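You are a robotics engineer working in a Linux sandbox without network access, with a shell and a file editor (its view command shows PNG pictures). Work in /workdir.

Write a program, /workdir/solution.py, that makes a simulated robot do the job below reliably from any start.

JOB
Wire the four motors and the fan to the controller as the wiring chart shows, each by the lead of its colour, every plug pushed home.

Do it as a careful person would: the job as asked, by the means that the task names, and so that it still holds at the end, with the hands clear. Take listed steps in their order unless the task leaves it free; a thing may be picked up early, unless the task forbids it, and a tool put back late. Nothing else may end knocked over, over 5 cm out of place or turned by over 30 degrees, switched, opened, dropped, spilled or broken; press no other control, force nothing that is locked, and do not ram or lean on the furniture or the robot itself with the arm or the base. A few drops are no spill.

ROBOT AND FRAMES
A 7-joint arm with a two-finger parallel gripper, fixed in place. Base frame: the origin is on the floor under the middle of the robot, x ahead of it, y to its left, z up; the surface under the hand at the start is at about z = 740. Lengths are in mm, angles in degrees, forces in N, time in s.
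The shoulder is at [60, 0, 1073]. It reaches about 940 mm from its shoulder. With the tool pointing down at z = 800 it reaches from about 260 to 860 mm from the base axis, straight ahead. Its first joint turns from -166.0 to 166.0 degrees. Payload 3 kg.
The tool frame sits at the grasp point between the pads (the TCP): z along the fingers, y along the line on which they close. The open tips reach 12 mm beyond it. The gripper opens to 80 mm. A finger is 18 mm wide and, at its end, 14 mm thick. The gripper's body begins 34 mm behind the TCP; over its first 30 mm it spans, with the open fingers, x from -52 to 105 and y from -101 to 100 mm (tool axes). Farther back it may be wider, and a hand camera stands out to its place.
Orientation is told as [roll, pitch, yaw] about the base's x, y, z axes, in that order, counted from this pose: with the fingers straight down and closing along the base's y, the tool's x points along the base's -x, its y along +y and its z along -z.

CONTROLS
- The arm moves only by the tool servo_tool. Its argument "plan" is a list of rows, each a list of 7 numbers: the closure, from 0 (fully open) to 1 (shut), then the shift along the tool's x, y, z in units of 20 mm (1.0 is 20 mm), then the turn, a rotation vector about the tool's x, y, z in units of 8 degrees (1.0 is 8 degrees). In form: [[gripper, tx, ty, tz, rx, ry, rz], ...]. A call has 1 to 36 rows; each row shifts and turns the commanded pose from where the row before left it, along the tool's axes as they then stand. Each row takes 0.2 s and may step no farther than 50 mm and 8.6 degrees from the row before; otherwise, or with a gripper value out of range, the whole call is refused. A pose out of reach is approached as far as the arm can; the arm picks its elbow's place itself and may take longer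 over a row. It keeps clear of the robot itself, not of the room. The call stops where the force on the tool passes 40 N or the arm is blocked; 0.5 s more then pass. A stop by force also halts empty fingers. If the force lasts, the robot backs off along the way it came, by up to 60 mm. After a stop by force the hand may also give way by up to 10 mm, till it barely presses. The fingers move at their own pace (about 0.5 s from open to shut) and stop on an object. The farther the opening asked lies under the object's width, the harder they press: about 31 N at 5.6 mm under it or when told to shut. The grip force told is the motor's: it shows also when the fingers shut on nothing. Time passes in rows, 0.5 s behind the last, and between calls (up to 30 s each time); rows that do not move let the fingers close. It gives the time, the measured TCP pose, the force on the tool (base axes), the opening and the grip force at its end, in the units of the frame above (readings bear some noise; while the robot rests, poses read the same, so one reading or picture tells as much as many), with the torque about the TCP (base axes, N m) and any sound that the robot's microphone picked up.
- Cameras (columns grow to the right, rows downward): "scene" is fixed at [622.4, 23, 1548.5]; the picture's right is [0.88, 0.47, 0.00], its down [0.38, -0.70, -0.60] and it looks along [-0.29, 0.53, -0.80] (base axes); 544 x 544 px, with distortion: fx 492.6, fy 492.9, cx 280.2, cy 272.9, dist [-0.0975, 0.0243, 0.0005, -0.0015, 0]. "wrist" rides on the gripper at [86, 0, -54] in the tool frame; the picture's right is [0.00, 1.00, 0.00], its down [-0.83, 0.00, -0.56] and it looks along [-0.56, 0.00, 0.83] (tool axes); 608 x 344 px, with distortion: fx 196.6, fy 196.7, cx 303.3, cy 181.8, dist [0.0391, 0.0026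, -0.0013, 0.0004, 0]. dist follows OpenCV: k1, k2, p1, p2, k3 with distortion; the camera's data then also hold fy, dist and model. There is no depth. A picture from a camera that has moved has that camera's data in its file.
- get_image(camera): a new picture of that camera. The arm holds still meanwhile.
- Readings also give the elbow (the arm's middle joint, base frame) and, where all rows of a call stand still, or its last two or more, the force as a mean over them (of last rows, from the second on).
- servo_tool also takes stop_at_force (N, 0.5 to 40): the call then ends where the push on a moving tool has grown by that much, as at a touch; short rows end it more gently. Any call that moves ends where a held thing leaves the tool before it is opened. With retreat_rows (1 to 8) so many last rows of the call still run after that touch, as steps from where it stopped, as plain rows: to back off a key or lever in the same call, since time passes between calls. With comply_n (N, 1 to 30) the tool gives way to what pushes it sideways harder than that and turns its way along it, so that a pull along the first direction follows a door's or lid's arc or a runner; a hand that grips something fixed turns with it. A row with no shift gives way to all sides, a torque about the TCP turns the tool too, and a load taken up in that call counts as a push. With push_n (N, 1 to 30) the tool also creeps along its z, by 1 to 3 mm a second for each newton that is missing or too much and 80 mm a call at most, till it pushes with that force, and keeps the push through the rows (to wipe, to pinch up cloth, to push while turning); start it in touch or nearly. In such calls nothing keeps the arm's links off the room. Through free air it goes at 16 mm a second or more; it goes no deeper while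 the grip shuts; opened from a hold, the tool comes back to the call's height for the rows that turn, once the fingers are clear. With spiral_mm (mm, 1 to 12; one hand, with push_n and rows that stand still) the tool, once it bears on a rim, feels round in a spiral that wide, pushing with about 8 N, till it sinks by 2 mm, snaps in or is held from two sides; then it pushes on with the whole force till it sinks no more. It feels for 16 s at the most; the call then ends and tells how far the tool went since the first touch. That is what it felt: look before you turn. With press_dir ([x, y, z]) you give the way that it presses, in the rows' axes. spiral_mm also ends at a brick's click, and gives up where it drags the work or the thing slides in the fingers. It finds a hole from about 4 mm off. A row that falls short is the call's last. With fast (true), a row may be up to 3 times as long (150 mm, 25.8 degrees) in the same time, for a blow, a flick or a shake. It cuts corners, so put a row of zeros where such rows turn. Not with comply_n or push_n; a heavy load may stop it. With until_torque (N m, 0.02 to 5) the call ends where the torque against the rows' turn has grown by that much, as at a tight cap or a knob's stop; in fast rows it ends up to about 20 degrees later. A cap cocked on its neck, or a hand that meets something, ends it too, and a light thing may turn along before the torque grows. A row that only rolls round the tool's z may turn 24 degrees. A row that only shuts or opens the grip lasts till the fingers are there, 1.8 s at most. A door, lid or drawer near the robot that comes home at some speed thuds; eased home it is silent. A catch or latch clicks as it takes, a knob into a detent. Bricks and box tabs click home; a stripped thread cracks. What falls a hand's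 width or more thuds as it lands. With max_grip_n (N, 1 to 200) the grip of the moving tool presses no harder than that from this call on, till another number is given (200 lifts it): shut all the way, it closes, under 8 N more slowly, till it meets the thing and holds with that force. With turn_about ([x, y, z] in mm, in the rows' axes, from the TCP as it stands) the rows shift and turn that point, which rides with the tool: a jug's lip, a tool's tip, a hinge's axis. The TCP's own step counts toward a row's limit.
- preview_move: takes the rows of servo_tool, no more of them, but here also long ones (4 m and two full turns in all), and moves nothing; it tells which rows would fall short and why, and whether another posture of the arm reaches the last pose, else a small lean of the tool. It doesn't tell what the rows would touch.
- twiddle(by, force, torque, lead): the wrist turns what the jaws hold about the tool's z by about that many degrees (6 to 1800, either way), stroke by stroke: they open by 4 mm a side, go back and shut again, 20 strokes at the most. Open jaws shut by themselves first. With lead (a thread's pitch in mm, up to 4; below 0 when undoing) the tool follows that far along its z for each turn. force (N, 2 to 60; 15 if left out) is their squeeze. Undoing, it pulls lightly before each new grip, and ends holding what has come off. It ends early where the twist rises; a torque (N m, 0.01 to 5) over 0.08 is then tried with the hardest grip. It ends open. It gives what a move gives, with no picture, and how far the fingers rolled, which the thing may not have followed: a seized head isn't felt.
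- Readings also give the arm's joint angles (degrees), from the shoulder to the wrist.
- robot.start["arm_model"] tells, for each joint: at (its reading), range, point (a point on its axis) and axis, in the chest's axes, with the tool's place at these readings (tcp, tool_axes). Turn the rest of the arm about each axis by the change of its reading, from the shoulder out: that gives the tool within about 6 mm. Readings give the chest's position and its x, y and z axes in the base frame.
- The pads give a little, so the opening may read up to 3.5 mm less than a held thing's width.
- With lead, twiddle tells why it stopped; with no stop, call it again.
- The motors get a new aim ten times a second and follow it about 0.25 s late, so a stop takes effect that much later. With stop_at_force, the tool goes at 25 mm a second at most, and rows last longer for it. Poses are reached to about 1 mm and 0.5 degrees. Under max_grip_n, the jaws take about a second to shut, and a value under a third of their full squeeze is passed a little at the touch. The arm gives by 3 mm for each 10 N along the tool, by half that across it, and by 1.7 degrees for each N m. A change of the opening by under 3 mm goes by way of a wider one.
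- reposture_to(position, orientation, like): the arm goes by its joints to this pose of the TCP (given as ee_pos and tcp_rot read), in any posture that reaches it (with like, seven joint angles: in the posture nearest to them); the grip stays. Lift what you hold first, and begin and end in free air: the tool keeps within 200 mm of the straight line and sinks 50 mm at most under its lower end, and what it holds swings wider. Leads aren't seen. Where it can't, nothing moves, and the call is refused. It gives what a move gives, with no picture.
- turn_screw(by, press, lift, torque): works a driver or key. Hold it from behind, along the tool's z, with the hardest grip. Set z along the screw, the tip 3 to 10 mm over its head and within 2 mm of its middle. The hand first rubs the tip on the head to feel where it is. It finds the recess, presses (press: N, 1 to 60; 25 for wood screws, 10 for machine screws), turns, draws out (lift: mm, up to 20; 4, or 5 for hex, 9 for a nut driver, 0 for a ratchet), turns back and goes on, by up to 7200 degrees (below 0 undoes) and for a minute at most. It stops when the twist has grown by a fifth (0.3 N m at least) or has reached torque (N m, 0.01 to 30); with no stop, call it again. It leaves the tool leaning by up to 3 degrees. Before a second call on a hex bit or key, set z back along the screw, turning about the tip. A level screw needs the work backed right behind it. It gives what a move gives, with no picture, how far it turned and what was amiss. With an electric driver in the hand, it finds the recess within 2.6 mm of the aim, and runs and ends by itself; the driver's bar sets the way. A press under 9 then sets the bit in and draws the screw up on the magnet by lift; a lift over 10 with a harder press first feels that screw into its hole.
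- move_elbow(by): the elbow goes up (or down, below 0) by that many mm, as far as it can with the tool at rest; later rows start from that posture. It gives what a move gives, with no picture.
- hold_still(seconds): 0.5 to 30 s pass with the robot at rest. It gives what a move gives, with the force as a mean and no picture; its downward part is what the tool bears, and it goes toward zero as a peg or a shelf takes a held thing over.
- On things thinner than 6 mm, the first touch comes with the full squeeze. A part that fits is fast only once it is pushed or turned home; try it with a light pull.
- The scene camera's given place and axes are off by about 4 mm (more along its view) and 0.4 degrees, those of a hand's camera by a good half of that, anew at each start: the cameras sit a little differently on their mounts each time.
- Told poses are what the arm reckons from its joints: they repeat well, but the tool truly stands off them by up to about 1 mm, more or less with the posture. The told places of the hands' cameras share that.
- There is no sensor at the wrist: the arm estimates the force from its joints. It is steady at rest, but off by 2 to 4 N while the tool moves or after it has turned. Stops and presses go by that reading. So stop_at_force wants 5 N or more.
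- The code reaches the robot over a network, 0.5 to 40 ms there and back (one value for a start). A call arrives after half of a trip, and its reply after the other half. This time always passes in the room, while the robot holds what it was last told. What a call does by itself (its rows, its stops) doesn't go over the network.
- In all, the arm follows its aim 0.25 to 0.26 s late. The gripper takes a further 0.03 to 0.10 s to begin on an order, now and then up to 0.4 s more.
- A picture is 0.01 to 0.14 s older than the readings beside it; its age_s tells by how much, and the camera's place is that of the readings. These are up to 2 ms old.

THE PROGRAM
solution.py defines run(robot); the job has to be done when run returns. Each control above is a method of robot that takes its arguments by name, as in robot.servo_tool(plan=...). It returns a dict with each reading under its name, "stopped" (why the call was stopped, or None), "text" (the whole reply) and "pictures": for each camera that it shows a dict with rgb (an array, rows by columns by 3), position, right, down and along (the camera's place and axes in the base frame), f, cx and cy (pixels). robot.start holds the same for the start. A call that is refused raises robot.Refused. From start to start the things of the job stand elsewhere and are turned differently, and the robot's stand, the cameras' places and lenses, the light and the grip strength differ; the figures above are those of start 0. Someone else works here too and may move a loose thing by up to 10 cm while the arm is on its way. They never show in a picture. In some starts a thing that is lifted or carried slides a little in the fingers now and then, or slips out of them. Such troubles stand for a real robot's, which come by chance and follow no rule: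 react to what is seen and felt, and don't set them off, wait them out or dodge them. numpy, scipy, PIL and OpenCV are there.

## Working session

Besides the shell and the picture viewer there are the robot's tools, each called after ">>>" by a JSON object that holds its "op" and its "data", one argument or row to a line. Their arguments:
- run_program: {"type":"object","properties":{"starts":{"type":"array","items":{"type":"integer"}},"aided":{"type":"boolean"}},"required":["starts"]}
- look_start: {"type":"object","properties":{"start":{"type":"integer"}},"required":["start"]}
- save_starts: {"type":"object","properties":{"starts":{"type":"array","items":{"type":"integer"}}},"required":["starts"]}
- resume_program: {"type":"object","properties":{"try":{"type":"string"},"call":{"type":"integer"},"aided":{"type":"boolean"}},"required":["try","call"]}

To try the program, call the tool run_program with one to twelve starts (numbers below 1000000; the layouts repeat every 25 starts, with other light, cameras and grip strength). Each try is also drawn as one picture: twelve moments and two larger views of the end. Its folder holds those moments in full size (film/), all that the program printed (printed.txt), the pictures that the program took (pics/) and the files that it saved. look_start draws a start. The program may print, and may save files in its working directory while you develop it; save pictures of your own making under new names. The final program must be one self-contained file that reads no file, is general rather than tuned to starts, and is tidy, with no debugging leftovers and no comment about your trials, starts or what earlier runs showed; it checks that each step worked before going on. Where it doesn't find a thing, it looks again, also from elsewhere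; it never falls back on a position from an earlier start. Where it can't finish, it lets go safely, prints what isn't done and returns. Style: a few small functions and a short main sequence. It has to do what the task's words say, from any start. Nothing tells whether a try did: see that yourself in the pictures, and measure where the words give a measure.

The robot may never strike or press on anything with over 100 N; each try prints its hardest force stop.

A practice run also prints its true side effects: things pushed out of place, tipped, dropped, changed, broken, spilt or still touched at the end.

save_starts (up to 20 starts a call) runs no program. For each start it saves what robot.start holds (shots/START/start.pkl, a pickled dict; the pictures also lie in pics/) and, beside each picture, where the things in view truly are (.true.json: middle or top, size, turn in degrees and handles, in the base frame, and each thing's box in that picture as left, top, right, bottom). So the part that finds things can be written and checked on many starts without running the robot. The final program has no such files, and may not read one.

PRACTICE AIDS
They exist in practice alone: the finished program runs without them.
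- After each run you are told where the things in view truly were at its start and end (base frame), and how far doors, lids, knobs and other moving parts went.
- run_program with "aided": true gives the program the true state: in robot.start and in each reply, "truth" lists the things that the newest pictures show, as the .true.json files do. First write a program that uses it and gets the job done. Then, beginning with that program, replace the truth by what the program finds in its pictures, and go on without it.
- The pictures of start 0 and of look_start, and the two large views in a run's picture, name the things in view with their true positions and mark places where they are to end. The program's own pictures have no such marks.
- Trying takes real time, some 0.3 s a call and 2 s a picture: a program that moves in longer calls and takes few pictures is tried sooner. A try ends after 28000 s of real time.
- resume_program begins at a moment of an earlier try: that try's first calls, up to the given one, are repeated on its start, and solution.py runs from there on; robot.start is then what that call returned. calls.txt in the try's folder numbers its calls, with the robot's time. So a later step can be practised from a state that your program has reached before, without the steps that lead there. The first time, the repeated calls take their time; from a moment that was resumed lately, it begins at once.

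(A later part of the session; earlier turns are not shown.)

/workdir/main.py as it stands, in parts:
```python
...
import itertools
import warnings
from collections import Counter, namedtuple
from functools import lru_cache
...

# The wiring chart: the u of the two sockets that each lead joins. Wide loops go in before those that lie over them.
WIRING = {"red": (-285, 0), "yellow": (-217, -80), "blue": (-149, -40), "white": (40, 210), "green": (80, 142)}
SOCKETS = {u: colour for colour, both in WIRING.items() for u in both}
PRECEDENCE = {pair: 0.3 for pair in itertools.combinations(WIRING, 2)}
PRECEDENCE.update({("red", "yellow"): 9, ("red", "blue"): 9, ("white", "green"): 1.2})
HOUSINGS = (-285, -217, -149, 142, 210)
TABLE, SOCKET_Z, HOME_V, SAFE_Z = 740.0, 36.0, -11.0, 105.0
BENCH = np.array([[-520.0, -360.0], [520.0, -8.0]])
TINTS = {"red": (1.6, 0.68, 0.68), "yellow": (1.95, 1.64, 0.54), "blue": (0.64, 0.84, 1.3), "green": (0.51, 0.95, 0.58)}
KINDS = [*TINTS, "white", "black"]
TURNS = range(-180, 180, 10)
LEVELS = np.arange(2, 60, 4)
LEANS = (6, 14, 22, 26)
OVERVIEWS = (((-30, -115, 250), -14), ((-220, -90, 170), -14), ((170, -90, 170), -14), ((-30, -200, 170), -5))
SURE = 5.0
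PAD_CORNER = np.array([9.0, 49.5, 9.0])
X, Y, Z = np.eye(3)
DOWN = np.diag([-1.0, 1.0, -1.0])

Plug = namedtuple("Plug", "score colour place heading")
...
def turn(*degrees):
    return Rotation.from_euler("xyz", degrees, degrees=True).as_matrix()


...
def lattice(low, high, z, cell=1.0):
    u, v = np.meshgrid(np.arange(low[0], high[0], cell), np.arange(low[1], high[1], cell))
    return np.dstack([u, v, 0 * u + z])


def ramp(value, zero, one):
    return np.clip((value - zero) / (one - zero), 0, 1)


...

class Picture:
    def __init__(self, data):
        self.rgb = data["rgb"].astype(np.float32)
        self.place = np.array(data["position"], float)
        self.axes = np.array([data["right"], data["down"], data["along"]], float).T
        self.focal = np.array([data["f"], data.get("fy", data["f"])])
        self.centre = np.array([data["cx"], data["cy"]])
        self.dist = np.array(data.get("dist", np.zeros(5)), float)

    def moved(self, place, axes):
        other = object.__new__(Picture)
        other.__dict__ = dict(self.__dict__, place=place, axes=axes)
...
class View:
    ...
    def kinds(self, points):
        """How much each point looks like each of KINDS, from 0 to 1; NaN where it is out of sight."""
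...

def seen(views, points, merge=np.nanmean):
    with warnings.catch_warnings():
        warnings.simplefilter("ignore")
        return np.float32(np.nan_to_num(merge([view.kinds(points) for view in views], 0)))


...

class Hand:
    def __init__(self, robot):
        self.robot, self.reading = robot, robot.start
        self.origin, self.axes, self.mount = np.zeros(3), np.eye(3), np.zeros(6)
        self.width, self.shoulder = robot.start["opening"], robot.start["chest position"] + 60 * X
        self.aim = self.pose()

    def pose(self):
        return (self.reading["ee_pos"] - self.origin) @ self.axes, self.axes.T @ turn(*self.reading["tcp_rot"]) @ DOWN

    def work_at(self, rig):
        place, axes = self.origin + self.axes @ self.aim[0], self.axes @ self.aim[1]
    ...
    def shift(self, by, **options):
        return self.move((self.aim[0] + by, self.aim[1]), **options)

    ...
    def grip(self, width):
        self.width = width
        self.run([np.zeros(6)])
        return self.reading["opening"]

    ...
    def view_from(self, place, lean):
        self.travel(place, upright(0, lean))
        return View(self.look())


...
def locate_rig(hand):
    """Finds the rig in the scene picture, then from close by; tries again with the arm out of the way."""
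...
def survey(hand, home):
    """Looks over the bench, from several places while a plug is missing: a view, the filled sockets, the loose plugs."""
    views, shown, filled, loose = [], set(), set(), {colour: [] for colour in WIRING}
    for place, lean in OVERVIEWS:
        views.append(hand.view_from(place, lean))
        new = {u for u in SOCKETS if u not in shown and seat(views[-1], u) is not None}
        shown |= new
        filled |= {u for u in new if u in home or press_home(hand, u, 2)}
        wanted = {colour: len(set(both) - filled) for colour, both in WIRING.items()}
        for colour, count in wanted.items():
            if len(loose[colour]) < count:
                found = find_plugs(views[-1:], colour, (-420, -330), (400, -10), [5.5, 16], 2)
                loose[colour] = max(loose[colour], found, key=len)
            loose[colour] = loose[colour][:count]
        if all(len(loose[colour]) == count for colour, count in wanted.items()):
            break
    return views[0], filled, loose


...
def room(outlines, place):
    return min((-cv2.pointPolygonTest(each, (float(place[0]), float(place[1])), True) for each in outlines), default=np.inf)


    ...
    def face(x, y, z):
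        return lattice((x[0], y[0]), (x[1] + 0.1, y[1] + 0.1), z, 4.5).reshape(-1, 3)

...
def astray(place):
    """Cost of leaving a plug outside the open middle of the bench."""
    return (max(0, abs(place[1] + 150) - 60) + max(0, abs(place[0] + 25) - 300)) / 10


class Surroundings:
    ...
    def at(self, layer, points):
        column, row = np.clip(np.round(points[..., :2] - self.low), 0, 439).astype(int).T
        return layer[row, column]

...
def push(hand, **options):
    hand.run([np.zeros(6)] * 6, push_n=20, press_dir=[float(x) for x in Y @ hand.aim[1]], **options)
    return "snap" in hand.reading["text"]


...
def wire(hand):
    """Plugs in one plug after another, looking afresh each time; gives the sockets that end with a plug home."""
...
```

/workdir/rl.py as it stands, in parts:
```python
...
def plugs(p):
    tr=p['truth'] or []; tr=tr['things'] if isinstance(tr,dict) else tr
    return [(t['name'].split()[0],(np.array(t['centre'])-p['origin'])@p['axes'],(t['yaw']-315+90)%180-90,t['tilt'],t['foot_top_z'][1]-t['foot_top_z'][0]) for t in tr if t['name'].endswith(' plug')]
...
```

```bash
cd /workdir && sed -n 420,800p main.py; cat dev.py mk.py
```

```text
def loop(colour):
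    """Corners of the loop that a lead makes once it is plugged in."""
    left, right = WIRING[colour]
    depth = 30 + np.sqrt(175 ** 2 - (right - left) ** 2 / 4)
    return [(left, 0), (left, -75), ((left + right) / 2, -depth), (right, -75), (right, 0)]


def outline(*parts):
    return cv2.convexHull(np.float32(np.vstack(parts)))


def room(outlines, place):
    return min((-cv2.pointPolygonTest(each, (float(place[0]), float(place[1])), True) for each in outlines), default=np.inf)


def line_up(view, loose):
    """Orders the loose leads so that they bury few plugs; gives for each the zones that those before it will sweep."""
    leads = {colour: trace(view, colour) for colour, plugs in loose.items() if plugs}
    zones, trouble = {}, {}
    for first, then in itertools.permutations(leads, 2):
        lying, final = [outline(leads[first])], [outline(loop(first))]
        crossed = sum(room(lying, point) < -8 for point in leads[then]) > 30
        zones[first, then] = outline(loop(first), leads[first]) if crossed else final[0]
        buried, swept = (sum(ramp(room(zone, plug.place), 40, 0) for plug in loose[then]) for zone in (final, [zones[first, then]]))
        trouble[first, then] = (buried + crossed * (buried + swept) / 2 + 2 * np.mean([room(final, point) < 0 for point in leads[then]])
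                                + PRECEDENCE.get((then, first), 0) - 2 * (len(loose[first]) == 1))
    order = min(itertools.permutations(leads), key=lambda order: sum(map(trouble.get, itertools.combinations(order, 2))))
    return {then: [zones[first, then] for first in order[:rank]] for rank, then in enumerate(order)}


def choose_job(view, loose, filled, tries):
    """The plug to take next, with its socket or with None if it is only to be moved out of the way."""
    jobs = []
    for rank, (colour, zones) in enumerate(line_up(view, loose).items()):
        sockets = [u for u in WIRING[colour] if u not in filled]
        plugs = sorted(loose[colour], key=lambda plug: plug.place[0])
        for i, plug in enumerate(plugs):
            u = sockets[i] if len(plugs) == len(sockets) else min(sockets, key=lambda u: abs(u - plug.place[0]))
            twin = plugs[1 - i] if len(plugs) == 2 else None
            across, along, _ = ([u, 0, 0] - plug.place) @ turn(0, 0, plug.heading)
            opens = across * (1 if u == WIRING[colour][1] else -1) - 0.5 * along
            jobs.append(((1 + tries[u] // 8, rank, tries[u] // 2, -opens), Job(plug, u, twin, zones, u)))
            name, clearance = (colour, i, len(filled)), room(zones, plug.place)
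            if clearance < 32 and tries[name] < 2 and twin:
                jobs.append(((0, rank, tries[name], -clearance), Job(plug, None, twin, zones, name)))
    return min(jobs, key=lambda job: job[0])[1] if jobs else None


def stray_job(view, u):
    """For a socket whose plug shows nowhere: the far end of its lead stands in for the plug."""
    points = trace(view, SOCKETS[u])
    end = points[np.linalg.norm(points - [sum(WIRING[SOCKETS[u]]) - u, 0], axis=1).argmax()]
    return Job(Plug(0, SOCKETS[u], np.r_[end, 5.5], 180), u, None, [], u)


# Planning a grasp

def underside(opening):
    """Points on the underside of the hand, in tool axes."""
    def face(x, y, z):
        return lattice((x[0], y[0]), (x[1] + 0.1, y[1] + 0.1), z, 4.5).reshape(-1, 3)

    finger = [face((-9, 9), (opening / 2, opening / 2 + 13.5), 12) + [0, 0.33 * rise, -rise] for rise in (0, 12, 24)]
    rim = [face((x, x), (-101, 103), -34) for x in (-30, 30)] + [face((-30, 30), (y, y), -34) for y in (-101, 101)]
    return np.vstack(finger + [part * [1, -1, 1] for part in finger] + rim
                     + [face((-52, -52), (-20, 21), -42), face((95, 95), (-35, 37), -46)])


def carve(views, points):
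    """How surely each point holds each lead: all views show something there, and most that lead's colour."""
    layers = np.array([view.kinds(points)[..., :5] for view in views])
    sighted = np.isfinite(layers[..., :1])
    layers = ndimage.maximum_filter(np.nan_to_num(layers), (1, 3, 3, 1))
    filled = np.where(sighted, layers.max(-1, keepdims=True), 1).min(0)
    v, z, count = points[..., 1:2], points[..., 2:], sighted.sum(0)
    trusted = (v < np.minimum(-6, 9 - 0.6 * z)) & (count > z / 20 + 0.6)
    return ramp(filled, 0.3, 0.8) * ramp(layers.sum(0) / np.maximum(count, 1), 0.5, 0.7) * trusted


def astray(place):
    """Cost of leaving a plug outside the open middle of the bench."""
    return (max(0, abs(place[1] + 150) - 60) + max(0, abs(place[0] + 25) - 300)) / 10


class Surroundings:
    """Maps of what lies and hangs round a plug, and the grasps that they leave."""

    def __init__(self, hand, views, job, home, failed):
        self.hand, self.job, self.failed = hand, job, failed
        self.plug = plug = job.plug
        self.low = (plug.place - 60 * ahead(plug.heading))[:2] - 220
        self.anchors = home & set(WIRING[plug.colour])
        x, y, _ = hand.origin + hand.axes @ plug.place
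        self.midway = np.degrees(np.arctan2(y, x) - np.arctan2(hand.axes[1, 1], hand.axes[0, 1])) + 45
        cells = lattice(self.low, self.low + 439.5, 0)
        u, v = cells[..., 0], cells[..., 1]
        filled = np.array([carve(views, cells + z * Z) for z in LEVELS])
        self.own, every = filled[..., KINDS.index(plug.colour)], filled.max(-1)
        nose = np.linalg.norm((cells - plug.place - 17 * ahead(plug.heading))[..., :2], axis=-1) < 11
        others = np.delete(filled, KINDS.index(plug.colour), -1).max(-1) * ~nose

        disc = cv2.getStructuringElement(cv2.MORPH_ELLIPSE, (11, 11))
        solid = np.max([ndimage.binary_opening(layer > 0.5, disc) * z for layer, z in zip(every[1:], LEVELS[1:])], 0)
        seated = np.any([(abs(u - socket) < 11) & (v > -38) for socket in home], 0) & (v < 0)
        rig = [((u > -326) & (u < 252) & (v > front)) * top for front, top in ((-8, 13), (-4, 71), (25, 86))]
        self.rig = np.max(rig + [seated * 44], 0)
        self.height = np.maximum(self.rig, solid)

        # One map for each level that the fingertips may come down to.
        thin, levels = ~ndimage.binary_dilation(solid, iterations=3), range(len(LEVELS) - 2)
        self.underfoot = [4 * every[k] + 6 * every[k + 2:].max(0) for k in levels]
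        self.foreign = [others[k:].max(0) for k in levels]
        self.hanging = [np.maximum(np.max(others.T * ramp(LEVELS - LEVELS[k], 8, 24), -1).T * thin, seated) for k in levels]

        self.crowd = ndimage.gaussian_filter(np.maximum(self.foreign[0] / 2 + self.hanging[0], self.height > 0), 14)
        self.strung = ndimage.gaussian_filter(self.hanging[0], 10)
        self.barrier = ndimage.maximum_filter(ramp(ndimage.gaussian_filter(self.hanging[0], 2), 0.15, 0.5), 21)

    def at(self, layer, points):
        column, row = np.clip(np.round(points[..., :2] - self.low), 0, 439).astype(int).T
        return layer[row, column]

    def can_face(self, heading):
        return abs(heading - self.midway) <= 140 and abs(heading) <= 170

    def fits(self, height, points):
        return np.all(self.at(height, points) <= np.maximum(points[:, 2], 0))

    def cable(self):
        """Places and headings, 10 mm apart, along the plug's end of its cable."""
        plug, flat, taken = self.plug, self.own.max(0), []
        half = ndimage.distance_transform_edt(flat > 0.5)
        ends = [np.array([u, -40, 30]) for u in self.anchors] + [twin.place for twin in [self.job.twin] if twin]
        for row, column in np.argwhere((half >= 2) & (half < 5) & (half >= ndimage.maximum_filter(half, 3))):
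            place = np.r_[self.low + [column, row], np.average(LEVELS, weights=self.own[:, row, column] ** 2)]
            reach = np.linalg.norm(place - plug.place)
            if (28 < reach < 210 and all(np.linalg.norm(place - end) > min(reach - 5, 110) for end in ends)
                    and all(np.linalg.norm(place - other) > 10 for other in taken)):
                taken.append(place)
                fit, heading = max((self.at(flat, place + np.outer(range(-10, 11), ahead(heading))).mean(), heading)
                                   for heading in TURNS if ahead(heading) @ (plug.place - place) >= 0)
                if fit > 0.75:
                    yield place, heading

    def grasps(self, middle, heading, tip_z, openings, leans, base):
        """Grasps about a point that the hand has room for, costed by the cables in the fingers' way."""
        k = int(np.clip(tip_z // 4 - 1, 0, len(self.foreign) - 1))
        for opening, lean, skew in itertools.product(openings, leans, range(-40, 41, 10)):
            facing = (heading + skew + 180) % 360 - 180
            if not self.can_face(facing):
                continue
            axes, flat = upright(facing, lean), turn(0, 0, facing)
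            pad, gap, span = (lattice((left, -deep), (right + 0.1, deep + 0.1), 0, 2).reshape(-1, 3) @ flat.T
                              for left, right, deep in ((opening / 2, opening / 2 + 14, 10), (-opening / 2, opening / 2, 10),
                                                        (-opening / 2 - 21, opening / 2 + 21, 14)))
            shape = underside(opening) @ axes.T
            for aside in (0, -3, 3):
                centre = middle + aside * flat[:, 0]
                place = np.r_[(centre - 9 * axes[:, 2])[:2], tip_z - shape[:, 2].min()]
                if self.fits(self.height, place + shape) and self.hand.reaches(place, axes):
                    cost = base + self.at(self.underfoot[k], centre + np.vstack([pad, -pad])).mean()
                    cost += 20 * self.at(self.foreign[k], centre + gap).mean()
                    cost += 60 * self.at(self.hanging[k], centre + span).mean()
                    cost += abs(skew / 30) ** 3 + lean / 60 + abs(aside) / 25 + abs(opening - 30) / 80
                    cost += sum(2 * ramp(np.linalg.norm(place - old.place) + abs(facing - old.heading) / 3, 20, 5)
                                for old in self.failed)
                    yield Grasp(cost, place, facing, lean, opening)

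    def clear_spot(self, grasp):
        """Cost and hand's pose of the best place to lay the plug: free now and later, and no lead crossed on the way."""
        start, twin, options = self.plug.place, self.job.twin, []
        slack = np.linalg.norm((start - grasp.place)[:2])
        stiff = ramp(slack, 110, 40)
        spin = stiff * np.clip(np.clip(grasp.heading, -45, 45) - grasp.heading, -40, 40)
        axes = upright(grasp.heading + spin, grasp.lean)
        shape, root = underside(30) @ axes.T, start - 120 * ahead(self.plug.heading)
        for distance, way in itertools.product(range(40, 150, 15), range(0, 360, 15)):
            place = np.r_[(grasp.place + distance * ahead(way))[:2], 1.5 - shape[:, 2].min()]
            towed = start + (place - start) * max(0, 1 - slack / np.linalg.norm(place - start))
            end = stiff * (place + turn(0, 0, spin) @ (start - grasp.place)) + (1 - stiff) * towed
            path, stroke = np.linspace(start, end, 60), grasp.place + np.outer(range(14, distance, 4), ahead(way))
            cost = 10 * self.at(self.crowd, end) + 10 * self.at(self.strung, stroke).max() + 8 * self.at(self.barrier, stroke).max()
            cost += 10 * self.at(self.strung, path).mean() + 6 * stiff * self.at(self.foreign[0], path[10:]).max()
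            cost += 15 * stiff * self.at(self.foreign[0], np.linspace(path, root, 15).reshape(-1, 3)).mean() + distance / 200
            cost += 4 * ramp(room(self.job.zones, end), 50, -20) + 4 * ramp(np.linalg.norm((end - start)[:2]), 35, 10)
            cost += astray(end)
            cost += (max(0, -295 - place[1]) + max(0, abs(place[0] + 35) - 345)) / 3
            cost += sum(max(0, np.hypot(end[0] - u, end[1]) - 270) for u in self.anchors) / 10
            cost += 9 * (not self.fits(self.rig, place + shape))
            if twin and np.linalg.norm(twin.place - start) < 120:
                side = np.cross(ahead(twin.heading) + ahead(self.plug.heading), Z)
                side *= np.sign(side @ (start - twin.place)) / (np.linalg.norm(side) + 1e-6)
                cost += 6 * stiff * ramp(side @ (end - twin.place), 48, 10)
            options.append(Spot(cost, place, axes))
        return min(options, key=by_cost)

    def open_spot(self, grasp):
        """The hand's pose that opens a twisted lead out into a plain bend, in which its plug lies flat."""
        plug, twin, options = self.plug, self.job.twin, []
        if twin:
            bend, shut = twin.place - 190 * ahead(twin.heading), twin.heading
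            side = np.sign(np.cross(ahead(shut), plug.place - bend)[2])
        else:
            other = sum(WIRING[plug.colour]) - self.job.socket
            bend, shut, side = np.array([other, -200, 0]), 0, np.sign(other - self.job.socket)
        for swing in [*range(-120, -10, 10), *range(20, 130, 10)]:
            spin = (shut + swing - plug.heading + 180) % 360 - 180
            end, facing = bend + 170 * ahead(shut + swing), grasp.heading + spin
            place = np.r_[(end + turn(0, 0, spin) @ (grasp.place - plug.place))[:2], max(grasp.place[2] - plug.place[2] + 8, 15)]
            cost = 10 * self.at(self.crowd, end) + 2 * (swing * side < 0) + abs(swing) / 100 + astray(end)
            cost += sum(2 * ramp(np.linalg.norm(place - old.place), 110, 30) for old in [*self.failed, grasp])
            options.append(Spot(cost + 20 * (not self.can_face(facing)), place, upright(facing, grasp.lean)))
        return min(options, key=by_cost)

    def best_way(self):
        """The safest grasp, on the plug's body or else on its cable, and where to lay the plug; None if none fits."""
        plug, socket = self.plug, self.job.socket
        leans = LEANS if socket is None else self.hand.leans_for(socket)
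        body = [self.grasps(plug.place - back * ahead(plug.heading), plug.heading, max(1.3, plug.place[2] - 6),
                            (26, 31, 37), leans, abs(back - 5) / 15) for back in (5, 2, 8) if plug.score]
        grasps = [min(itertools.chain(*body), key=by_cost, default=None)]
        if not grasps[0] or grasps[0].cost >= SURE:
            for place, heading in self.cable():
                base = 2 + np.linalg.norm(place - plug.place) / 200
                on_cable = self.grasps(place, heading, max(-0.5, place[2] - 8), (14, 22), LEANS[::2], base)
                grasps.append(min(on_cable, key=by_cost, default=None))
        ways = [(grasp, self.clear_spot(grasp)) for grasp in sorted(filter(None, grasps), key=by_cost)[:10]]
        return min(ways, key=lambda way: way[0].cost + way[1].cost / 2, default=None)


def plan(hand, view, job, filled, failed, tries):
    """The plug seen closely, a grasp and a place to lay it down; None if they are too risky for this try."""
    views, plug = inspect(hand, job.plug)
    if plug is None and (job.socket is None or tries < 2):
        return None
    job = job._replace(plug=plug or job.plug._replace(score=0))
    around = Surroundings(hand, views + [view], job, filled, failed)
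    way = around.best_way()
    if way is None or way[0].cost > 3.5 or way[0].opening < 26:
        views += look_round(hand, job.plug.place - 120 * ahead(job.plug.heading))
        around = Surroundings(hand, views + [view], job, filled, failed)
        way = around.best_way()
    if way is None or way[0].cost > SURE - 0.5 + tries or job.socket is None and way[1].cost > 3.5:
        return None
    return around, *way


# Handling

def take(hand, grasp):
    """Comes down on the grasp and shuts; gives the opening, or None if the fingers didn't get there."""
    axes = upright(grasp.heading, grasp.lean)
    hand.width = grasp.opening
    if not (hand.travel(np.r_[grasp.place[:2], SAFE_Z], axes) and hand.move((grasp.place + 30 * Z, axes), step=25)):
        return None
    if not hand.move(*[(grasp.place + z * Z, axes) for z in (4, 2.5, 1.2, 0)], step=5, stop_at_force=9):
        hand.shift(0.5 * Z)
    return hand.grip(0) if hand.pose()[0][2] < grasp.place[2] + 6 else None


def lower(hand, spot, force):
    """Carries what is held level to above the spot and lowers it until it bears on the bench."""
    _, place, axes = spot
    if hand.reading["opening"] > 1.5 and hand.move((np.r_[place[:2], hand.aim[0][2]], axes), step=10, stop_at_force=8):
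        hand.move(*[(place + z * Z, axes) for z in (4, 2, 0)], step=5, stop_at_force=force)


def push(hand, **options):
    hand.run([np.zeros(6)] * 6, push_n=20, press_dir=[float(x) for x in Y @ hand.aim[1]], **options)
    return "snap" in hand.reading["text"]


def press_home(hand, u, gap):
    """Takes a plug that stands in its socket afresh and pushes it in; tells whether one was there."""
    place, axes = np.array([u, HOME_V - 7 - gap, SOCKET_Z + 8]), upright(0, hand.leans_for(u)[0])
    hand.grip(28)
    if np.linalg.norm(hand.aim[0] - place) > 15:
        hand.travel(np.r_[place[:2], SAFE_Z], axes)
        hand.move((place + 22 * Z, axes))
    there = hand.move((place, axes), step=5, stop_at_force=9) and 13 < hand.grip(0) < 17.5
    if there:
        push(hand)
    hand.grip(23)
    return there


def insert(hand, u, lean, held):
    """Pushes the held plug, its middle at held in tool axes, into the socket; tells whether it is in."""
    axes = upright(0, lean)
    goal = np.array([u, HOME_V, SOCKET_Z]) - axes @ held
    if not hand.move((np.r_[hand.aim[0][:2], goal[2] + 20], hand.aim[1]), (goal + [0, -45, 20], axes),
                     (goal + [0, -25, 3], axes), (goal - 15 * Y, axes), step=20):
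        return False
    if push(hand, spiral_mm=4):
        hand.grip(23)
        return True
    gap = goal[1] - hand.pose()[0][1]
    return gap < 5.5 and press_home(hand, u, max(gap, 2))


def work_on(hand, around, grasp, spot):
    """Takes the plug into its socket if it is held squarely, else lays it down better. Tells whether it is in."""
    plug, socket = around.plug, around.job.socket
    opening, on_body = take(hand, grasp), grasp.opening > 22
    if opening is None:
        return False
    held = (plug.place - hand.pose()[0]) @ hand.pose()[1] * [1, 0, 1]
    if on_body and 13 < opening < 17.5 and socket is not None and grasp.cost < SURE:
        if plug.place[2] > 11:
            hand.shift(10 * Z)
            lower(hand, spot, 20)
            place, axes = hand.pose()
            held += (5.5 - (place + axes @ held)[2]) * axes[2]
        if insert(hand, socket, grasp.lean, held):
            return True
        hand.shift([0, -30, 15])
    elif on_body and 8.5 < opening < 13 and socket is not None:
        spot = around.open_spot(grasp)
        hand.shift(45 * Z, step=5, stop_at_force=8)
    else:
        hand.shift((16 if on_body else 10) * Z)
    lower(hand, spot, 8)
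    hand.grip(max(32 if on_body else 24, hand.reading["opening"] + 10))
    return False


def check_seats(hand, home):
    """Looks closely at the sockets and, if all hold a plug, pushes each once more; gives the sockets that are filled."""
    gaps = {u: 2 for u in home}
    for group in ((-285, -217, -149), (-80, -40, 0, 40), (80, 142, 210)):
        view = hand.view_from((np.mean(group), -10, SAFE_Z), -5)
        gaps.update({u: gap for u in group if (gap := seat(view, u)) is not None})
    if len(gaps) < len(SOCKETS):
        return set(gaps)
    return {u for u, gap in sorted(gaps.items()) if press_home(hand, u, max(gap, 0)) or gap < 1.5}


def wire(hand):
    """Plugs in one plug after another, looking afresh each time; gives the sockets that end with a plug home."""
    home, tries, failed = set(), Counter(), []
    for _ in range(90):
        view, home, loose = survey(hand, home)
        job = choose_job(view, loose, home, tries)
        if job is None:
            filled, home = home, check_seats(hand, home)
            if len(home) == len(SOCKETS):
                return home
            empty = set(SOCKETS) - home - filled
            if not empty:
                continue
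            job = stray_job(view, min(empty, key=tries.__getitem__))
        way = plan(hand, view, job, home, failed, tries[job.name])
        tries[job.name] += 1 if way else 2
        if way and work_on(hand, *way):
            home.add(job.socket)
            failed.clear()
        elif way:
            failed.append(way[1])
    return check_seats(hand, survey(hand, home)[1])


def run(robot):
    hand = Hand(robot)
    if not locate_rig(hand):
        print("Not done: the rig was not found, so nothing is wired.")
        return
    home = wire(hand)
    hand.view_from(*OVERVIEWS[0])
    for colour, both in WIRING.items():
        if not home.issuperset(both):
            print(f"Not done: the {colour} lead is not plugged in at both ends.")


# ---- development logging only ----
import pickle as _pk
np.set_printoptions(suppress=True, linewidth=250, precision=1)
_LOG, _S = [], {"truth": None, "line": []}
def _plugs(h):
    tr = _S["truth"] or []; tr = tr["things"] if isinstance(tr, dict) else tr
    return [(t["name"].split()[0], (np.array(t["centre"]) - h.origin) @ h.axes, (t["yaw"] - 315 + 90) % 180 - 90, t["tilt"], t["foot_top_z"][1] - t["foot_top_z"][0]) for t in tr if t["name"].endswith(" plug")]
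def _near(h, c, p):
    return min([t for t in _plugs(h) if t[0] == c], key=lambda t: np.linalg.norm(t[1] - p), default=None)
def _i(a): return ",".join("%.0f" % x for x in np.atleast_1d(a))
def _f(a): return ",".join("%.1f" % x for x in np.atleast_1d(a))
def _say(s): _S["line"].append(s)
def _picture(self, camera="wrist"):
    import sys
    shot = self.robot.get_image(camera=camera); _S["truth"] = shot.get("truth"); _S["n"] = _S.get("n", 0) + 1
    f = sys._getframe(1); tag = []
    while f and len(tag) < 4: tag.append(f.f_code.co_name); f = f.f_back
    _LOG.append(dict(kind="pic", tag=tag, camera=camera, truth=shot.get("truth"), reading={k: v for k, v in self.reading.items() if k not in ("pictures", "truth")}, origin=self.origin, axes=self.axes, mount=self.mount))
    return Picture(shot["pictures"][camera])
Hand.picture = _picture
_run0 = Hand.run
def _hrun(self, rows, **o):
    r = _run0(self, rows, **o); st = self.reading["stopped"]; _S["calls"] = _S.get("calls", 0) + 1
    _LOG.append(dict(kind="run", opts=o, text=self.reading["text"], pose=self.pose(), width=self.width))
    if st and "push_n" not in o: _say("STOP(%s@%s)" % ("touch" if "as much as" in st else "40N" if "40 N" in st else st[15:75], _i(self.pose()[0])))
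    if "push_n" in o: _say("push(%s %s)" % ("snap" if "snap" in self.reading["text"] else "no" + str(st or "")[17:35], _i(self.pose()[0])))
    return r
Hand.run = _hrun
def _wrap(name, after, owner=None):
    f = getattr(owner, name) if owner else globals().get(name)
    if f is None: return
    def g(*a, **k):
        r = f(*a, **k); after(r, *a); return r
    setattr(owner, name, g) if owner else globals().__setitem__(name, g)
def _a_inspect(r, h, p0):
    p = r[1]; _S["plug"] = p
    if p is None: return _say("lost %s" % _i(p0.place))
    t = _near(h, p.colour, p.place)
    _say("%s h%d s%.2f" % (_i(p.place), p.heading, p.score) + (" err %s/%d" % (_i(p.place - t[1]), (p.heading - t[2] + 90) % 180 - 90) + (" t%d/%d" % t[3:] if t[3:] != (90, 11) else "") if t else ""))
_wrap("inspect", _a_inspect)
_g = lambda tag: lambda r, s, *a: _say(tag + ("-" if r is None else "%.1f(k%d l%d o%d)" % (r.cost, (r.heading - s.plug.heading + 180) % 360 - 180, r.lean, r.opening)))
_wrap("best_way", lambda r, s: (_g("G")(r and r[0], s), r and _say("L%d" % np.linalg.norm((r[0].place - s.plug.place)[:2])) if r and r[0].opening < 26 else 0, r and r[1].cost > 2.5 and _say("spot%.1f" % r[1].cost)), Surroundings)
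_wrap("seat", lambda r, v, u: v.pic.place[2] < 200 and (r is None or r > 1.5) and _say("seat%d=%s" % (u, r)))
def _a_survey(r, h, home):
    gone = _S.get("filled", set()) - r[1]; _S["filled"] = r[1]; miss = 10 - len(r[1]) - sum(map(len, r[2].values()))
    if gone: _say("GONE%s" % gone); _S.setdefault("res", []).append("!")
    if miss or abs(h.aim[0][2] - 250) > 5: _say("MISS%d" % miss)
_wrap("survey", _a_survey)
_wrap("check_seats", lambda r, h, home: (_S.setdefault("out", []).append("check " + " ".join(x for x in _S["line"] if not x.startswith("push(no "))), _S.setdefault("res", []).append("[%d]" % len(r)), _S.update(line=[])))
_wrap("take", lambda r, h, g: _say("take %s dz%.1f" % (r, h.pose()[0][2] - g.place[2])))
_wrap("lower", lambda r, h, p, f: _say("down%s " % ("!" * (f > 10)) + _i(p.place)))
_wrap("open_spot", lambda r, *a: _say("open%.1f" % r.cost), Surroundings)
def _end(r, tag=""):
    job = _S["job"]; plug, u = job.plug, job.socket
    line = "c%d p%d %s>%s %s %s" % (_S["calls"] + _S["n"], _S["n"], plug.colour[0], u, " ".join(_S["line"]), "OK" if r else "--" + tag); _S["line"] = []
    _S.setdefault("out", []).append(line); _S.setdefault("res", []).append(("." if u is None else plug.colour[0] + "?") if tag else plug.colour[0].upper() if r else plug.colour[0] + ("'" if u is None else ""))
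def _a_plan(r, h, view, job, *a):
    _S["job"] = job
    if r is None: _end(False, "skip")
_wrap("plan", _a_plan)
def _a_work(r, *a): _end(r)
_wrap("work_on", _a_work)
_main = run
def run(robot):
    import time; t = time.process_time()
    try: _main(robot)
    finally:
        _pk.dump(_LOG, open("log.pkl", "wb")); open("steps.txt", "w").write("\n".join(_S.get("out", []) + [" ".join(_S["line"])]) + "\n")
        print("".join(_S.get("res", [])), "cpu %.0f" % (time.process_time() - t))
"""mk.py [run-name]: builds the dev solution; with a run name it starts in that run's frame, for resume_program."""
import sys,pickle,numpy as np
s=open('main.py').read()+open('dev.py').read()
if len(sys.argv)>1:
    p=[l for l in pickle.load(open(f'runs/{sys.argv[1]}/log.pkl','rb')) if l['kind']=='pic'][-1]
    yaw=np.degrees(np.arctan2(p['axes'][1,0],p['axes'][0,0]))
    s+=f'''
def locate_rig(hand):
    hand.work_at(np.array({list(map(float,p['origin']))+[float(yaw)]})); hand.mount = np.array({list(map(float,p['mount']))}); hand.grip(30); return True
_ph = press_home
def press_home(hand, u, gap): return True if _S.get("calls", 0) < 4 else _ph(hand, u, gap)
'''
    if len(sys.argv)>2: s=s.replace("for _ in range(90):",f"for _ in range({sys.argv[2]}):").replace("    return check_seats(hand, survey(hand, home)[1])\n","    return home\n")
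open('solution.py','w').write(s)
```

```bash
cd /workdir && cp main.py solution.py && ls && ls runs | tail -20 && cat rl.py && cat rep.py
```

```text
arm0.txt
ba.py
ba2.py
ba3.py
coarse.py
core.py
data.py
dev.py
exp1.py
exp_head.py
hand0.py
ih.py
lib.py
main.py
main_lift.py
main_v2.py
main_v3.py
main_v4.py
main_v5a.py
main_v5b.py
main_v5c.py
mk.py
mkx.py
pics
rep.py
rl.py
runs
see.py
shots
solution.py
ss.py
start0
t1.py
t10.py
t11.py
t12.py
t13.py
t14.py
t15.py
t2.py
t3.py
t4.py
t5.py
t6.py
t7.py
t8.py
t9.py
tmp
018_start160
018_start163
018_start164
018_start167
018_start171
018_start181
018_start188
018_start196
018_start206
019_start146
019_start181
019_start188
019_start196
019_start213
019_start221
019_start231
019_start246
020_start246
021_start131
022_start106
from lib import *
import main as M
np.set_printoptions(suppress=True,linewidth=200,precision=1)
def load(name):
    d=f'/workdir/runs/{name}'; L=pickle.load(open(d+'/log.pkl','rb')); P=[l for l in L if l['kind']=='pic']
    F=sorted((f for f in glob.glob(d+'/pics/*.png') if not os.path.basename(f).startswith('000_')),key=lambda f:int(os.path.basename(f).split('_')[0]))
    assert len(F)==len(P),(len(F),len(P))
    for i,(p,f) in enumerate(zip(P,F)): p['file']=f; p['n']=i+1
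    return L,P
def rgb(p): return np.array(Image.open(p['file']).convert('RGB'))[::-1,::-1].copy()
def pic(p): return M.Picture(loadpic(p['file'])).mounted(p['mount']).within(p['origin'],p['axes'])
def plugs(p):
    tr=p['truth'] or []; tr=tr['things'] if isinstance(tr,dict) else tr
    return [(t['name'].split()[0],(np.array(t['centre'])-p['origin'])@p['axes'],(t['yaw']-315+90)%180-90,t['tilt'],t['foot_top_z'][1]-t['foot_top_z'][0]) for t in tr if t['name'].endswith(' plug')]
def sheet(name,ns,k=1,cols=2,out='a'):
    L,P=load(name); ims=[]
    for n in ns:
        im=rgb(P[n-1]); im=cv2.resize(im,None,fx=k,fy=k,interpolation=cv2.INTER_AREA); cv2.putText(im,str(n),(3,18),0,.6,(255,255,0),2); ims.append(im)
    save(grid(ims,cols),out)
def lost(name):
    L,P=load(name); state={}; ev=[]
    for p in P[4:]:
        T=plugs(p)
        for c,us in M.WIRING.items():
            own=[t for t in T if t[0]==c]
            for u in us:
                m=[t for t in own if abs(t[1][0]-u)<4 and abs(t[1][2]-36)<4 and t[1][1]>-13.5]
                if m: state[u]=p['n']
                elif u in state and (len(own)==2 or any(np.linalg.norm(t[1]-[u,-10,36])<20 for t in own)):
                    ev.append(f'{c}{u} out between p{state.pop(u)} and p{p["n"]}')
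    return ev,len(state)
def tops(items,u=(-360,340),v=(-330,0),k=.6,cols=3,out='a'):
    ims=[]
    for name,ns in items:
        L,P=load(name)
        for n in ns:
            while 'run' not in P[n-1]['tag'][:4] or 'inspect' in P[n-1]['tag'] or 'insert' in P[n-1]['tag']: n-=1
            im=np.uint8(np.nan_to_num(pic(P[n-1]).sample(M.lattice((u[0],v[0]),(u[1],v[1]),8,1/k))))[::-1].copy()
            cv2.putText(im,'%s p%d'%(name[9:],n),(3,im.shape[0]-5),0,.45,(255,255,0),1); ims.append(im)
    save(grid(ims,cols),out)
def story(name,which,u=(-360,340),v=(-330,0),k=.55,cols=4,out='a'):
    """The overview before each cycle, labelled with the job that followed."""
    import re
    L,P=load(name); ims=[]
    steps=[(int(m[1]),m[2]) for m in (re.match(r'c\d+ p(\d+) (\S+)',l) for l in open(f'/workdir/runs/{name}/steps.txt')) if m]
    prev=[4]+[n for n,_ in steps]
    for i in which:
        p=next(p for p in P[prev[i]:] if 'survey' in p['tag'])
        im=np.uint8(np.nan_to_num(pic(p).sample(M.lattice((u[0],v[0]),(u[1],v[1]),8,1/k))))[::-1].copy()
        cv2.putText(im,'%d %s'%(i,steps[i][1]),(3,im.shape[0]-5),0,.45,(255,255,0),1); ims.append(im)
    save(grid(ims,cols),out)
def surveys(names,u=(-400,380),v=(-340,0),k=.48,cols=4,out='a'):
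    """All first-overview pictures of these runs, a row per run."""
    rows=[]
    for name in names:
        L,P=load(name); ims=[]
        for p in P:
            if 'survey' in p['tag'] and abs(pic(p).place[2]-P[5]['reading']['ee_pos'][2]+740)<90 and p['reading']['ee_pos'][2]>960:
                im=np.uint8(np.nan_to_num(pic(p).sample(M.lattice((u[0],v[0]),(u[1],v[1]),8,1/k))))[::-1].copy()
                cv2.putText(im,'%s p%d'%(name[9:],p['n']),(3,im.shape[0]-5),0,.45,(255,255,0),1); ims.append(im)
        while len(ims)%cols: ims.append(ims[0]*0)
        rows+=ims
    save(grid(rows,cols),out)
def resumed(name,low=(-320,-320),high=(350,30),cell=1.8,cols=4):
    d='runs/'+name; L=pickle.load(open(d+'/log.pkl','rb')); P=[l for l in L if l['kind']=='pic']
    F=sorted(glob.glob(d+'/pics/*.png'),key=lambda f:int(os.path.basename(f).split('_')[0]))[-len(P):]
    ims=[]
    for p,f in zip(P,F):
        p['file']=f
        if 'survey' in p['tag'] and p['reading']['ee_pos'][2]>960: ims.append(np.uint8(np.nan_to_num(pic(p).sample(M.lattice(low,high,8,cell))))[::-1])
    save(grid(ims,cols),'a')
"""rep.py PREFIX: the unusual steps of each run, and what was pulled out."""
import sys,glob,os
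from rl import *
for d in sorted(glob.glob(f'runs/{sys.argv[1]}_*')):
    n=os.path.basename(d)
    if len(sys.argv)>2 and n.split('start')[1] not in sys.argv[2:]: continue
    print('==',n,lost(n))
    for l in open(d+'/steps.txt'):
        l=l.strip()
        plain=l.endswith('OK') and 'push(no' not in l and 'GONE' not in l and 'MISS' not in l
        park='>None' in l and ('take 1' in l and 'STOP' not in l or 'skip' in l)
        if l and l!='check' and not plain and not park: print(l[:190])
```

View /workdir/start0/pics/000_scene.png

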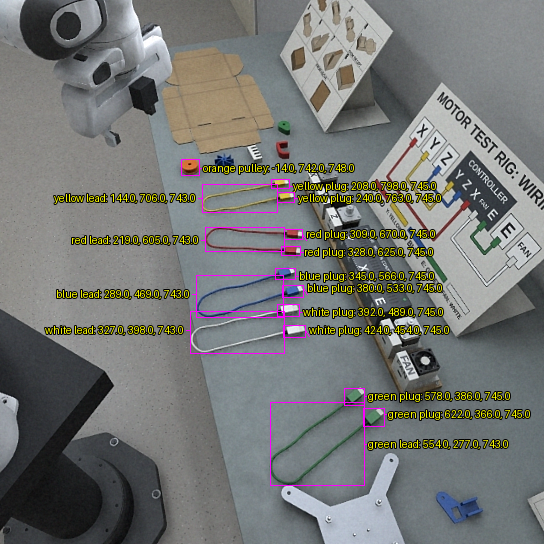

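```bash
cd /workdir && for d in runs/018_* runs/019_*; do echo "$d $(grep -c '^c[0-9]' $d/steps.txt) $(head -c 300 $d/printed.txt | tr '\n' ' ')"; done; awk 'length>120 {print FILENAME": "FNR": "length}' main.py; python -m pyflakes main.py 2>&1 | head; python --version
```

```text
runs/018_start157 22 .y'b'b'w'w'w'R..w'g'g'RYYBBWWGG[10] cpu 106 
runs/018_start160 17 b'b'b'g'Ry'.y'RYYBBWWGG[10] cpu 84 
runs/018_start163 20 b'b'b'w'w'g'g'RRYYBBWg'..WGG[10] cpu 102 
runs/018_start164 25 y'y'b'g'r.Rb'.b'.R.Y.Yw'BbBwWWGG[10] cpu 163 
runs/018_start167 27 b'b'..R...R..Y..Y..B..Bw'w'GGWW[10] cpu 130 
runs/018_start171 29 ..y'.W..W..Rb'b'b'!g'g'..g'RYYbbBBGgG[10] cpu 255 
runs/018_start181 30 Not done: the white lead is not plugged in at both ends. b'b'g'g'.R..R.Y.Y.B.bB.Wg'..w?w?w?w?gGG[9][9][9] cpu 166 
runs/018_start188 0 Not done: the rig was not found, so nothing is wired.  cpu 9 
runs/018_start196 80 Not done: the blue lead is not plugged in at both ends. ..y'g'g'W..W..R..Rb'Yb'b'Yb?Bb?b?b?gGGb?b?b?b?b?b?b?b?b?b?b?b?b?b?b?b?b?b?b?b?b?b?b?b?b?b?b?b?b?b?b?b?b?b?b?b?b?b?b?b?b?b?b?b?b?b?b?b?b?b?b?b?[9] cpu 209 
runs/018_start206 25 b'b'g'g'.Ry'..R.Y.Y.B.B.Wg'g'WGG[10] cpu 120 
runs/019_start146 22 ..y'.W..W..Rb'RYYBBGg!gGG[10] cpu 211 
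runs/019_start181 23 b'b'g'g'.R.R.Y.Y.B.B.Wg'g'WGG[10] cpu 137 
runs/019_start188 20 b'b'b'g'g'Rb'b'Rw'w'bBBYYWWGG[10] cpu 146 
runs/019_start196 30 ..y'g'g'W..W..R.b'b'RBb!yby'bbbbYBYGG[10] cpu 277 
runs/019_start213 18 b'b'g'g'b'Rb'b'.RBBYYWWGG[10] cpu 125 
runs/019_start221 25 ..y'g'g'W..g'W..Rb'g'g'g'RYYbBBGG[10] cpu 223 
runs/019_start231 23 b'b'g'g'.R.R.B.B.Y.Y.Wg'g'WGG[10] cpu 135 
runs/019_start246 90 Not done: the blue lead is not plugged in at both ends. Not done: the green lead is not plugged in at both ends. ..y'g'G..G..W..W..rrRb'RYYBb?b!bb![9]b?[9]b?[9]bbbbbbbbbbbbbbbbbbbbbbbbbbbbbbbbbbbbbbbbbbbb!.!b'g'g'GgG!bbb!g?!g?!bggg[7] cpu 746 
main.py: 392: 121
main.py: 432: 124
main.py: 443: 132
main.py: 444: 136
main.py: 446: 121
main.py: 532: 124
main.py: 573: 125
main.py: 589: 121
main.py: 601: 132
main.py: 603: 125
main.py: 628: 129
main.py: 747: 121
python3.13: No module named pyflakes
Python 3.13.15
```

```bash
cd /workdir && python - <<'EOF'
s=open('main.py').read()
def rep(a,b,n=1):
    global s
    assert s.count(a)==n,(a,s.count(a))
    s=s.replace(a,b)

rep('''# The wiring chart: the u of the two sockets that each lead joins. Wide loops go in before those that lie over them.
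WIRING = {"red": (-285, 0), "yellow": (-217, -80), "blue": (-149, -40), "white": (40, 210), "green": (80, 142)}
SOCKETS = {u: colour for colour, both in WIRING.items() for u in both}
PRECEDENCE = {pair: 0.3 for pair in itertools.combinations(WIRING, 2)}
PRECEDENCE.update({("red", "yellow"): 9, ("red", "blue"): 9, ("white", "green"): 1.2})
HOUSINGS = (-285, -217, -149, 142, 210)
TABLE, SOCKET_Z, HOME_V, SAFE_Z = 740.0, 36.0, -11.0, 105.0
BENCH = np.array([[-520.0, -360.0], [520.0, -8.0]])
TINTS = {"red": (1.6, 0.68, 0.68), "yellow": (1.95, 1.64, 0.54), "blue": (0.64, 0.84, 1.3), "green": (0.51, 0.95, 0.58)}
KINDS = [*TINTS, "white", "black"]
TURNS = range(-180, 180, 10)
LEVELS = np.arange(2, 60, 4)
LEANS = (6, 14, 22, 26)
OVERVIEWS = (((-30, -115, 250), -14), ((-220, -90, 170), -14), ((170, -90, 170), -14), ((-30, -200, 170), -5))
SURE = 5.0
PAD_CORNER = np.array([9.0, 49.5, 9.0])
X, Y, Z = np.eye(3)
DOWN = np.diag([-1.0, 1.0, -1.0])
''','''# The wiring chart: the u of the two sockets that each lead joins (motors X, Y and Z, the fan, motor E).
WIRING = {"red": (-285, 0), "yellow": (-217, -80), "blue": (-149, -40), "white": (40, 210), "green": (80, 142)}
SOCKETS = {u: colour for colour, both in WIRING.items() for u in both}
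HOUSINGS = (-285, -217, -149, 142, 210)
TABLE, SOCKET_Z, HOME_V, SAFE_Z = 740.0, 36.0, -11.0, 105.0
BENCH = np.array([[-520.0, -360.0], [520.0, -8.0]])

# How much it matters that one lead goes in before another: wide loops before those that lie over them.
PRECEDENCE = {pair: 0.3 for pair in itertools.combinations(WIRING, 2)}
PRECEDENCE.update({("red", "yellow"): 9, ("red", "blue"): 9, ("white", "green"): 1.2})

# The leads' colours as multiples of the bench's, and the places and leans from which the hand looks over it.
TINTS = {"red": (1.6, 0.68, 0.68), "yellow": (1.95, 1.64, 0.54),
         "blue": (0.64, 0.84, 1.3), "green": (0.51, 0.95, 0.58)}
KINDS = [*TINTS, "white", "black"]
OVERVIEWS = (((-30, -115, 250), -14), ((-220, -90, 170), -14), ((170, -90, 170), -14), ((-30, -200, 170), -5))

# What the planner chooses from; a grasp that costs SURE or more is good only for laying a plug elsewhere.
TURNS = range(-180, 180, 10)
LEVELS = np.arange(2, 60, 4)
LEANS = (6, 14, 22, 26)
BODY_OPENINGS, CABLE_OPENINGS = (26, 31, 37), (14, 22)
SURE = 5.0
ROUNDS = 70

PAD_CORNER = np.array([9.0, 49.5, 9.0])
X, Y, Z = np.eye(3)
DOWN = np.diag([-1.0, 1.0, -1.0])
''')
rep('''class Picture:
    def __init__''','''class Picture:
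    """A picture and the camera that took it."""

    def __init__''')
rep('''def seen(views, points, merge=np.nanmean):
    with warnings.catch_warnings():
        warnings.simplefilter("ignore")
        return np.float32(np.nan_to_num(merge([view.kinds(points) for view in views], 0)))
''','''def seen(views, points):
    """The kinds at these points, as the mean of the views that have them in sight."""
    layers = np.array([view.kinds(points) for view in views])
    return np.float32(np.nansum(layers, 0) / np.maximum(np.isfinite(layers).sum(0), 1))
''')
rep("import warnings\n","")
rep('''class Hand:
    def __init__''','''class Hand:
    """The robot's hand and its camera, in the rig's frame once that is set."""

    def __init__''')
rep('''    """Looks over the bench, from several places while a plug is missing: a view, the filled sockets, the loose plugs."""''',
    '''    """Looks over the bench, from more places while a plug is missing: a view, filled sockets and loose plugs."""''')
rep('''def room(outlines, place):
    return min((-cv2.pointPolygonTest(each, (float(place[0]), float(place[1])), True) for each in outlines), default=np.inf)
''','''def room(outlines, place):
    """Distance from the place to the nearest outline, below 0 inside one."""
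    point = float(place[0]), float(place[1])
    return min((-cv2.pointPolygonTest(each, point, True) for each in outlines), default=np.inf)
''')
rep('''    """Orders the loose leads so that they bury few plugs; gives for each the zones that those before it will sweep."""''',
    '''    """Orders the loose leads so that they bury few plugs; gives for each the zones that those before it sweep."""''')
rep('''        buried, swept = (sum(ramp(room(zone, plug.place), 40, 0) for plug in loose[then]) for zone in (final, [zones[first, then]]))
        trouble[first, then] = (buried + crossed * (buried + swept) / 2 + 2 * np.mean([room(final, point) < 0 for point in leads[then]])
                                + PRECEDENCE.get((then, first), 0) - 2 * (len(loose[first]) == 1))
    order = min(itertools.permutations(leads), key=lambda order: sum(map(trouble.get, itertools.combinations(order, 2))))
''','''        buried, swept = (sum(ramp(room(zone, plug.place), 40, 0) for plug in loose[then])
                         for zone in (final, [zones[first, then]]))
        covered = np.mean([room(final, point) < 0 for point in leads[then]])
        trouble[first, then] = (buried + crossed * (buried + swept) / 2 + 2 * covered
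                                + PRECEDENCE.get((then, first), 0) - 2 * (len(loose[first]) == 1))
    order = min(itertools.permutations(leads),
                key=lambda order: sum(map(trouble.get, itertools.combinations(order, 2))))
''')
rep('''        self.hanging = [np.maximum(np.max(others.T * ramp(LEVELS - LEVELS[k], 8, 24), -1).T * thin, seated) for k in levels]
''','''        overhead = (np.max(others.T * ramp(LEVELS - LEVELS[k], 8, 24), -1).T for k in levels)
        self.hanging = [np.maximum(layer * thin, seated) for layer in overhead]
''')
rep('''            pad, gap, span = (lattice((left, -deep), (right + 0.1, deep + 0.1), 0, 2).reshape(-1, 3) @ flat.T
                              for left, right, deep in ((opening / 2, opening / 2 + 14, 10), (-opening / 2, opening / 2, 10),
                                                        (-opening / 2 - 21, opening / 2 + 21, 14)))
            shape = underside(opening) @ axes.T
''','''            half, shape = opening / 2, underside(opening) @ axes.T
            pad, gap, span = (face((left, right), (-deep, deep), 0, 2) @ flat.T for left, right, deep
                              in ((half, half + 14, 10), (-half, half, 10), (-half - 21, half + 21, 14)))
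''')
rep('''    def face(x, y, z):
        return lattice((x[0], y[0]), (x[1] + 0.1, y[1] + 0.1), z, 4.5).reshape(-1, 3)

''','')
rep('''def underside(opening):''','''def face(x, y, z, cell=4.5):
    return lattice((x[0], y[0]), (x[1] + 0.1, y[1] + 0.1), z, cell).reshape(-1, 3)


def underside(opening):''')
rep('''        """Cost and hand's pose of the best place to lay the plug: free now and later, and no lead crossed on the way."""''',
    '''        """The hand's pose that lays the plug best: free now and later, and with no lead crossed on the way."""''')
rep('''            cost = 10 * self.at(self.crowd, end) + 10 * self.at(self.strung, stroke).max() + 8 * self.at(self.barrier, stroke).max()
            cost += 10 * self.at(self.strung, path).mean() + 6 * stiff * self.at(self.foreign[0], path[10:]).max()
            cost += 15 * stiff * self.at(self.foreign[0], np.linspace(path, root, 15).reshape(-1, 3)).mean() + distance / 200
            cost += 4 * ramp(room(self.job.zones, end), 50, -20) + 4 * ramp(np.linalg.norm((end - start)[:2]), 35, 10)
            cost += astray(end)
''','''            cost = 10 * self.at(self.crowd, end) + astray(end) + distance / 200
            cost += 10 * self.at(self.strung, stroke).max() + 8 * self.at(self.barrier, stroke).max()
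            cost += 10 * self.at(self.strung, path).mean() + 6 * stiff * self.at(self.foreign[0], path[10:]).max()
            cost += 15 * stiff * self.at(self.foreign[0], np.linspace(path, root, 15).reshape(-1, 3)).mean()
            cost += 4 * ramp(room(self.job.zones, end), 50, -20) + 4 * ramp(np.linalg.norm((end - start)[:2]), 35, 10)
''')
rep('''            place = np.r_[(end + turn(0, 0, spin) @ (grasp.place - plug.place))[:2], max(grasp.place[2] - plug.place[2] + 8, 15)]
''','''            reach = turn(0, 0, spin) @ (grasp.place - plug.place)
            place = np.r_[(end + reach)[:2], max(reach[2] + 8, 15)]
''')
rep('''(26, 31, 37), leans''','''BODY_OPENINGS, leans''')
rep('''(14, 22), LEANS[::2]''','''CABLE_OPENINGS, LEANS[::2]''')
rep('''way[0].opening < 26:''','''way[0].opening in CABLE_OPENINGS:''')
rep('''grasp.opening > 22''','''grasp.opening in BODY_OPENINGS''')
rep('''    """Looks closely at the sockets and, if all hold a plug, pushes each once more; gives the sockets that are filled."""''',
    '''    """Looks closely at the sockets and, if all hold a plug, pushes each once more; gives those that are filled."""''')
rep("for _ in range(90):","for _ in range(ROUNDS):")
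rep('''def push(hand, **options):
''','''def push(hand, **options):
    """Presses towards the rig; tells whether the plug snapped in."""
''')
rep('''def run(robot):
    hand = Hand(robot)
    if not locate_rig(hand):
        print("Not done: the rig was not found, so nothing is wired.")
        return
    home = wire(hand)
    hand.view_from(*OVERVIEWS[0])
    for colour''','''def let_go(hand):
    """Opens the fingers just enough and takes them up and away."""
    hand.aim = hand.pose()
    hand.grip(min(max(hand.reading["opening"] + 4, 24), 80))
    hand.shift(max(220 - hand.aim[0][2], 0) * Z)


def run(robot):
    hand, home = Hand(robot), set()
    try:
        if locate_rig(hand):
            home = wire(hand)
        else:
            print("Not done: the rig was not found.")
    except robot.Refused as refusal:
        print(f"Not done: the robot refused a call ({refusal}), so the wiring is unchecked.")
    let_go(hand)
    for colour''')
open('main.py','w').write(s)
EOF
awk 'length>120 {print FILENAME": "FNR": "length}' main.py; sed -i 's/for _ in range(90):/for _ in range(ROUNDS):/' mk.py; cat t12.py
```

```text
"""Offline re-plan at recorded inspect steps."""
from rl import *
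import re,sys,time
class H(M.Hand):
    def __init__(s,p): s.origin,s.axes=p['origin'],p['axes']; s.shoulder=np.array([60,0,1073.])
def replan(name,i):
    L,P=load(name)
    steps=[(int(m[1]),m[2],l) for l in open(f'runs/{name}/steps.txt') for m in [re.match(r'c\d+ p(\d+) (\S+)',l)] if m]
    prev=([4]+[n for n,_,_ in steps])[i]; ps=P[prev:steps[i][0]]
    ov=M.View(pic(next(p for p in ps if 'survey' in p['tag']))); views=[M.View(pic(p)) for p in ps if 'look_round' in p['tag'] or 'inspect' in p['tag']]
    m=re.search(r'(-?\d+),(-?\d+),(\d+) h(-?\d+)',steps[i][2]); sc=int(bool(m)); m=m or re.search(r'lost (-?\d+),(-?\d+),(\d)',steps[i][2]); col=next(c for c in M.WIRING if c[0]==steps[i][1][0])
    plug=M.Plug(sc,col,np.array([float(m[k]) for k in (1,2,3)]),int(m[4]) if sc else 0); u=steps[i][1][2:]
    filled={u for u in M.SOCKETS if M.seat(ov,u) is not None}
    job=M.Job(plug,None if u=='None' else int(u),None,[],0); t=time.time()
    S=M.Surroundings(H(ps[0]),views+[ov],job,filled,[]); t1=time.time(); w=S.best_way()
    print(i,steps[i][1],len(views),w and ('G%.1f'%w[0].cost,w[0].place,w[0].opening,'spot%.1f'%w[1].cost,w[1].place),'t %.1f %.1f'%(t1-t,time.time()-t1))
    im=np.uint8(np.nan_to_num(ov.pic.sample(M.lattice(S.low,S.low+439.5,4))))
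    im[...,0]=np.maximum(im[...,0]*(1-.4*S.barrier),150*S.barrier); im[...,1:]=im[...,1:]*(1-.4*S.barrier[...,None])
    px=lambda p:tuple(int(x) for x in p[:2]-S.low)
    for pl,h in S.cable(): cv2.circle(im,px(pl),1,(255,0,255),-1)
    if w: cv2.arrowedLine(im,px(w[0].place),px(w[1].place),(0,255,255),2)
    return cv2.resize(im[::-1][40:400].copy(),None,fx=.85,fy=.85)
if __name__=='__main__':
    save(grid([replan(a.split(':')[0],int(a.split(':')[1])) for a in sys.argv[1:]],4),'a')
```

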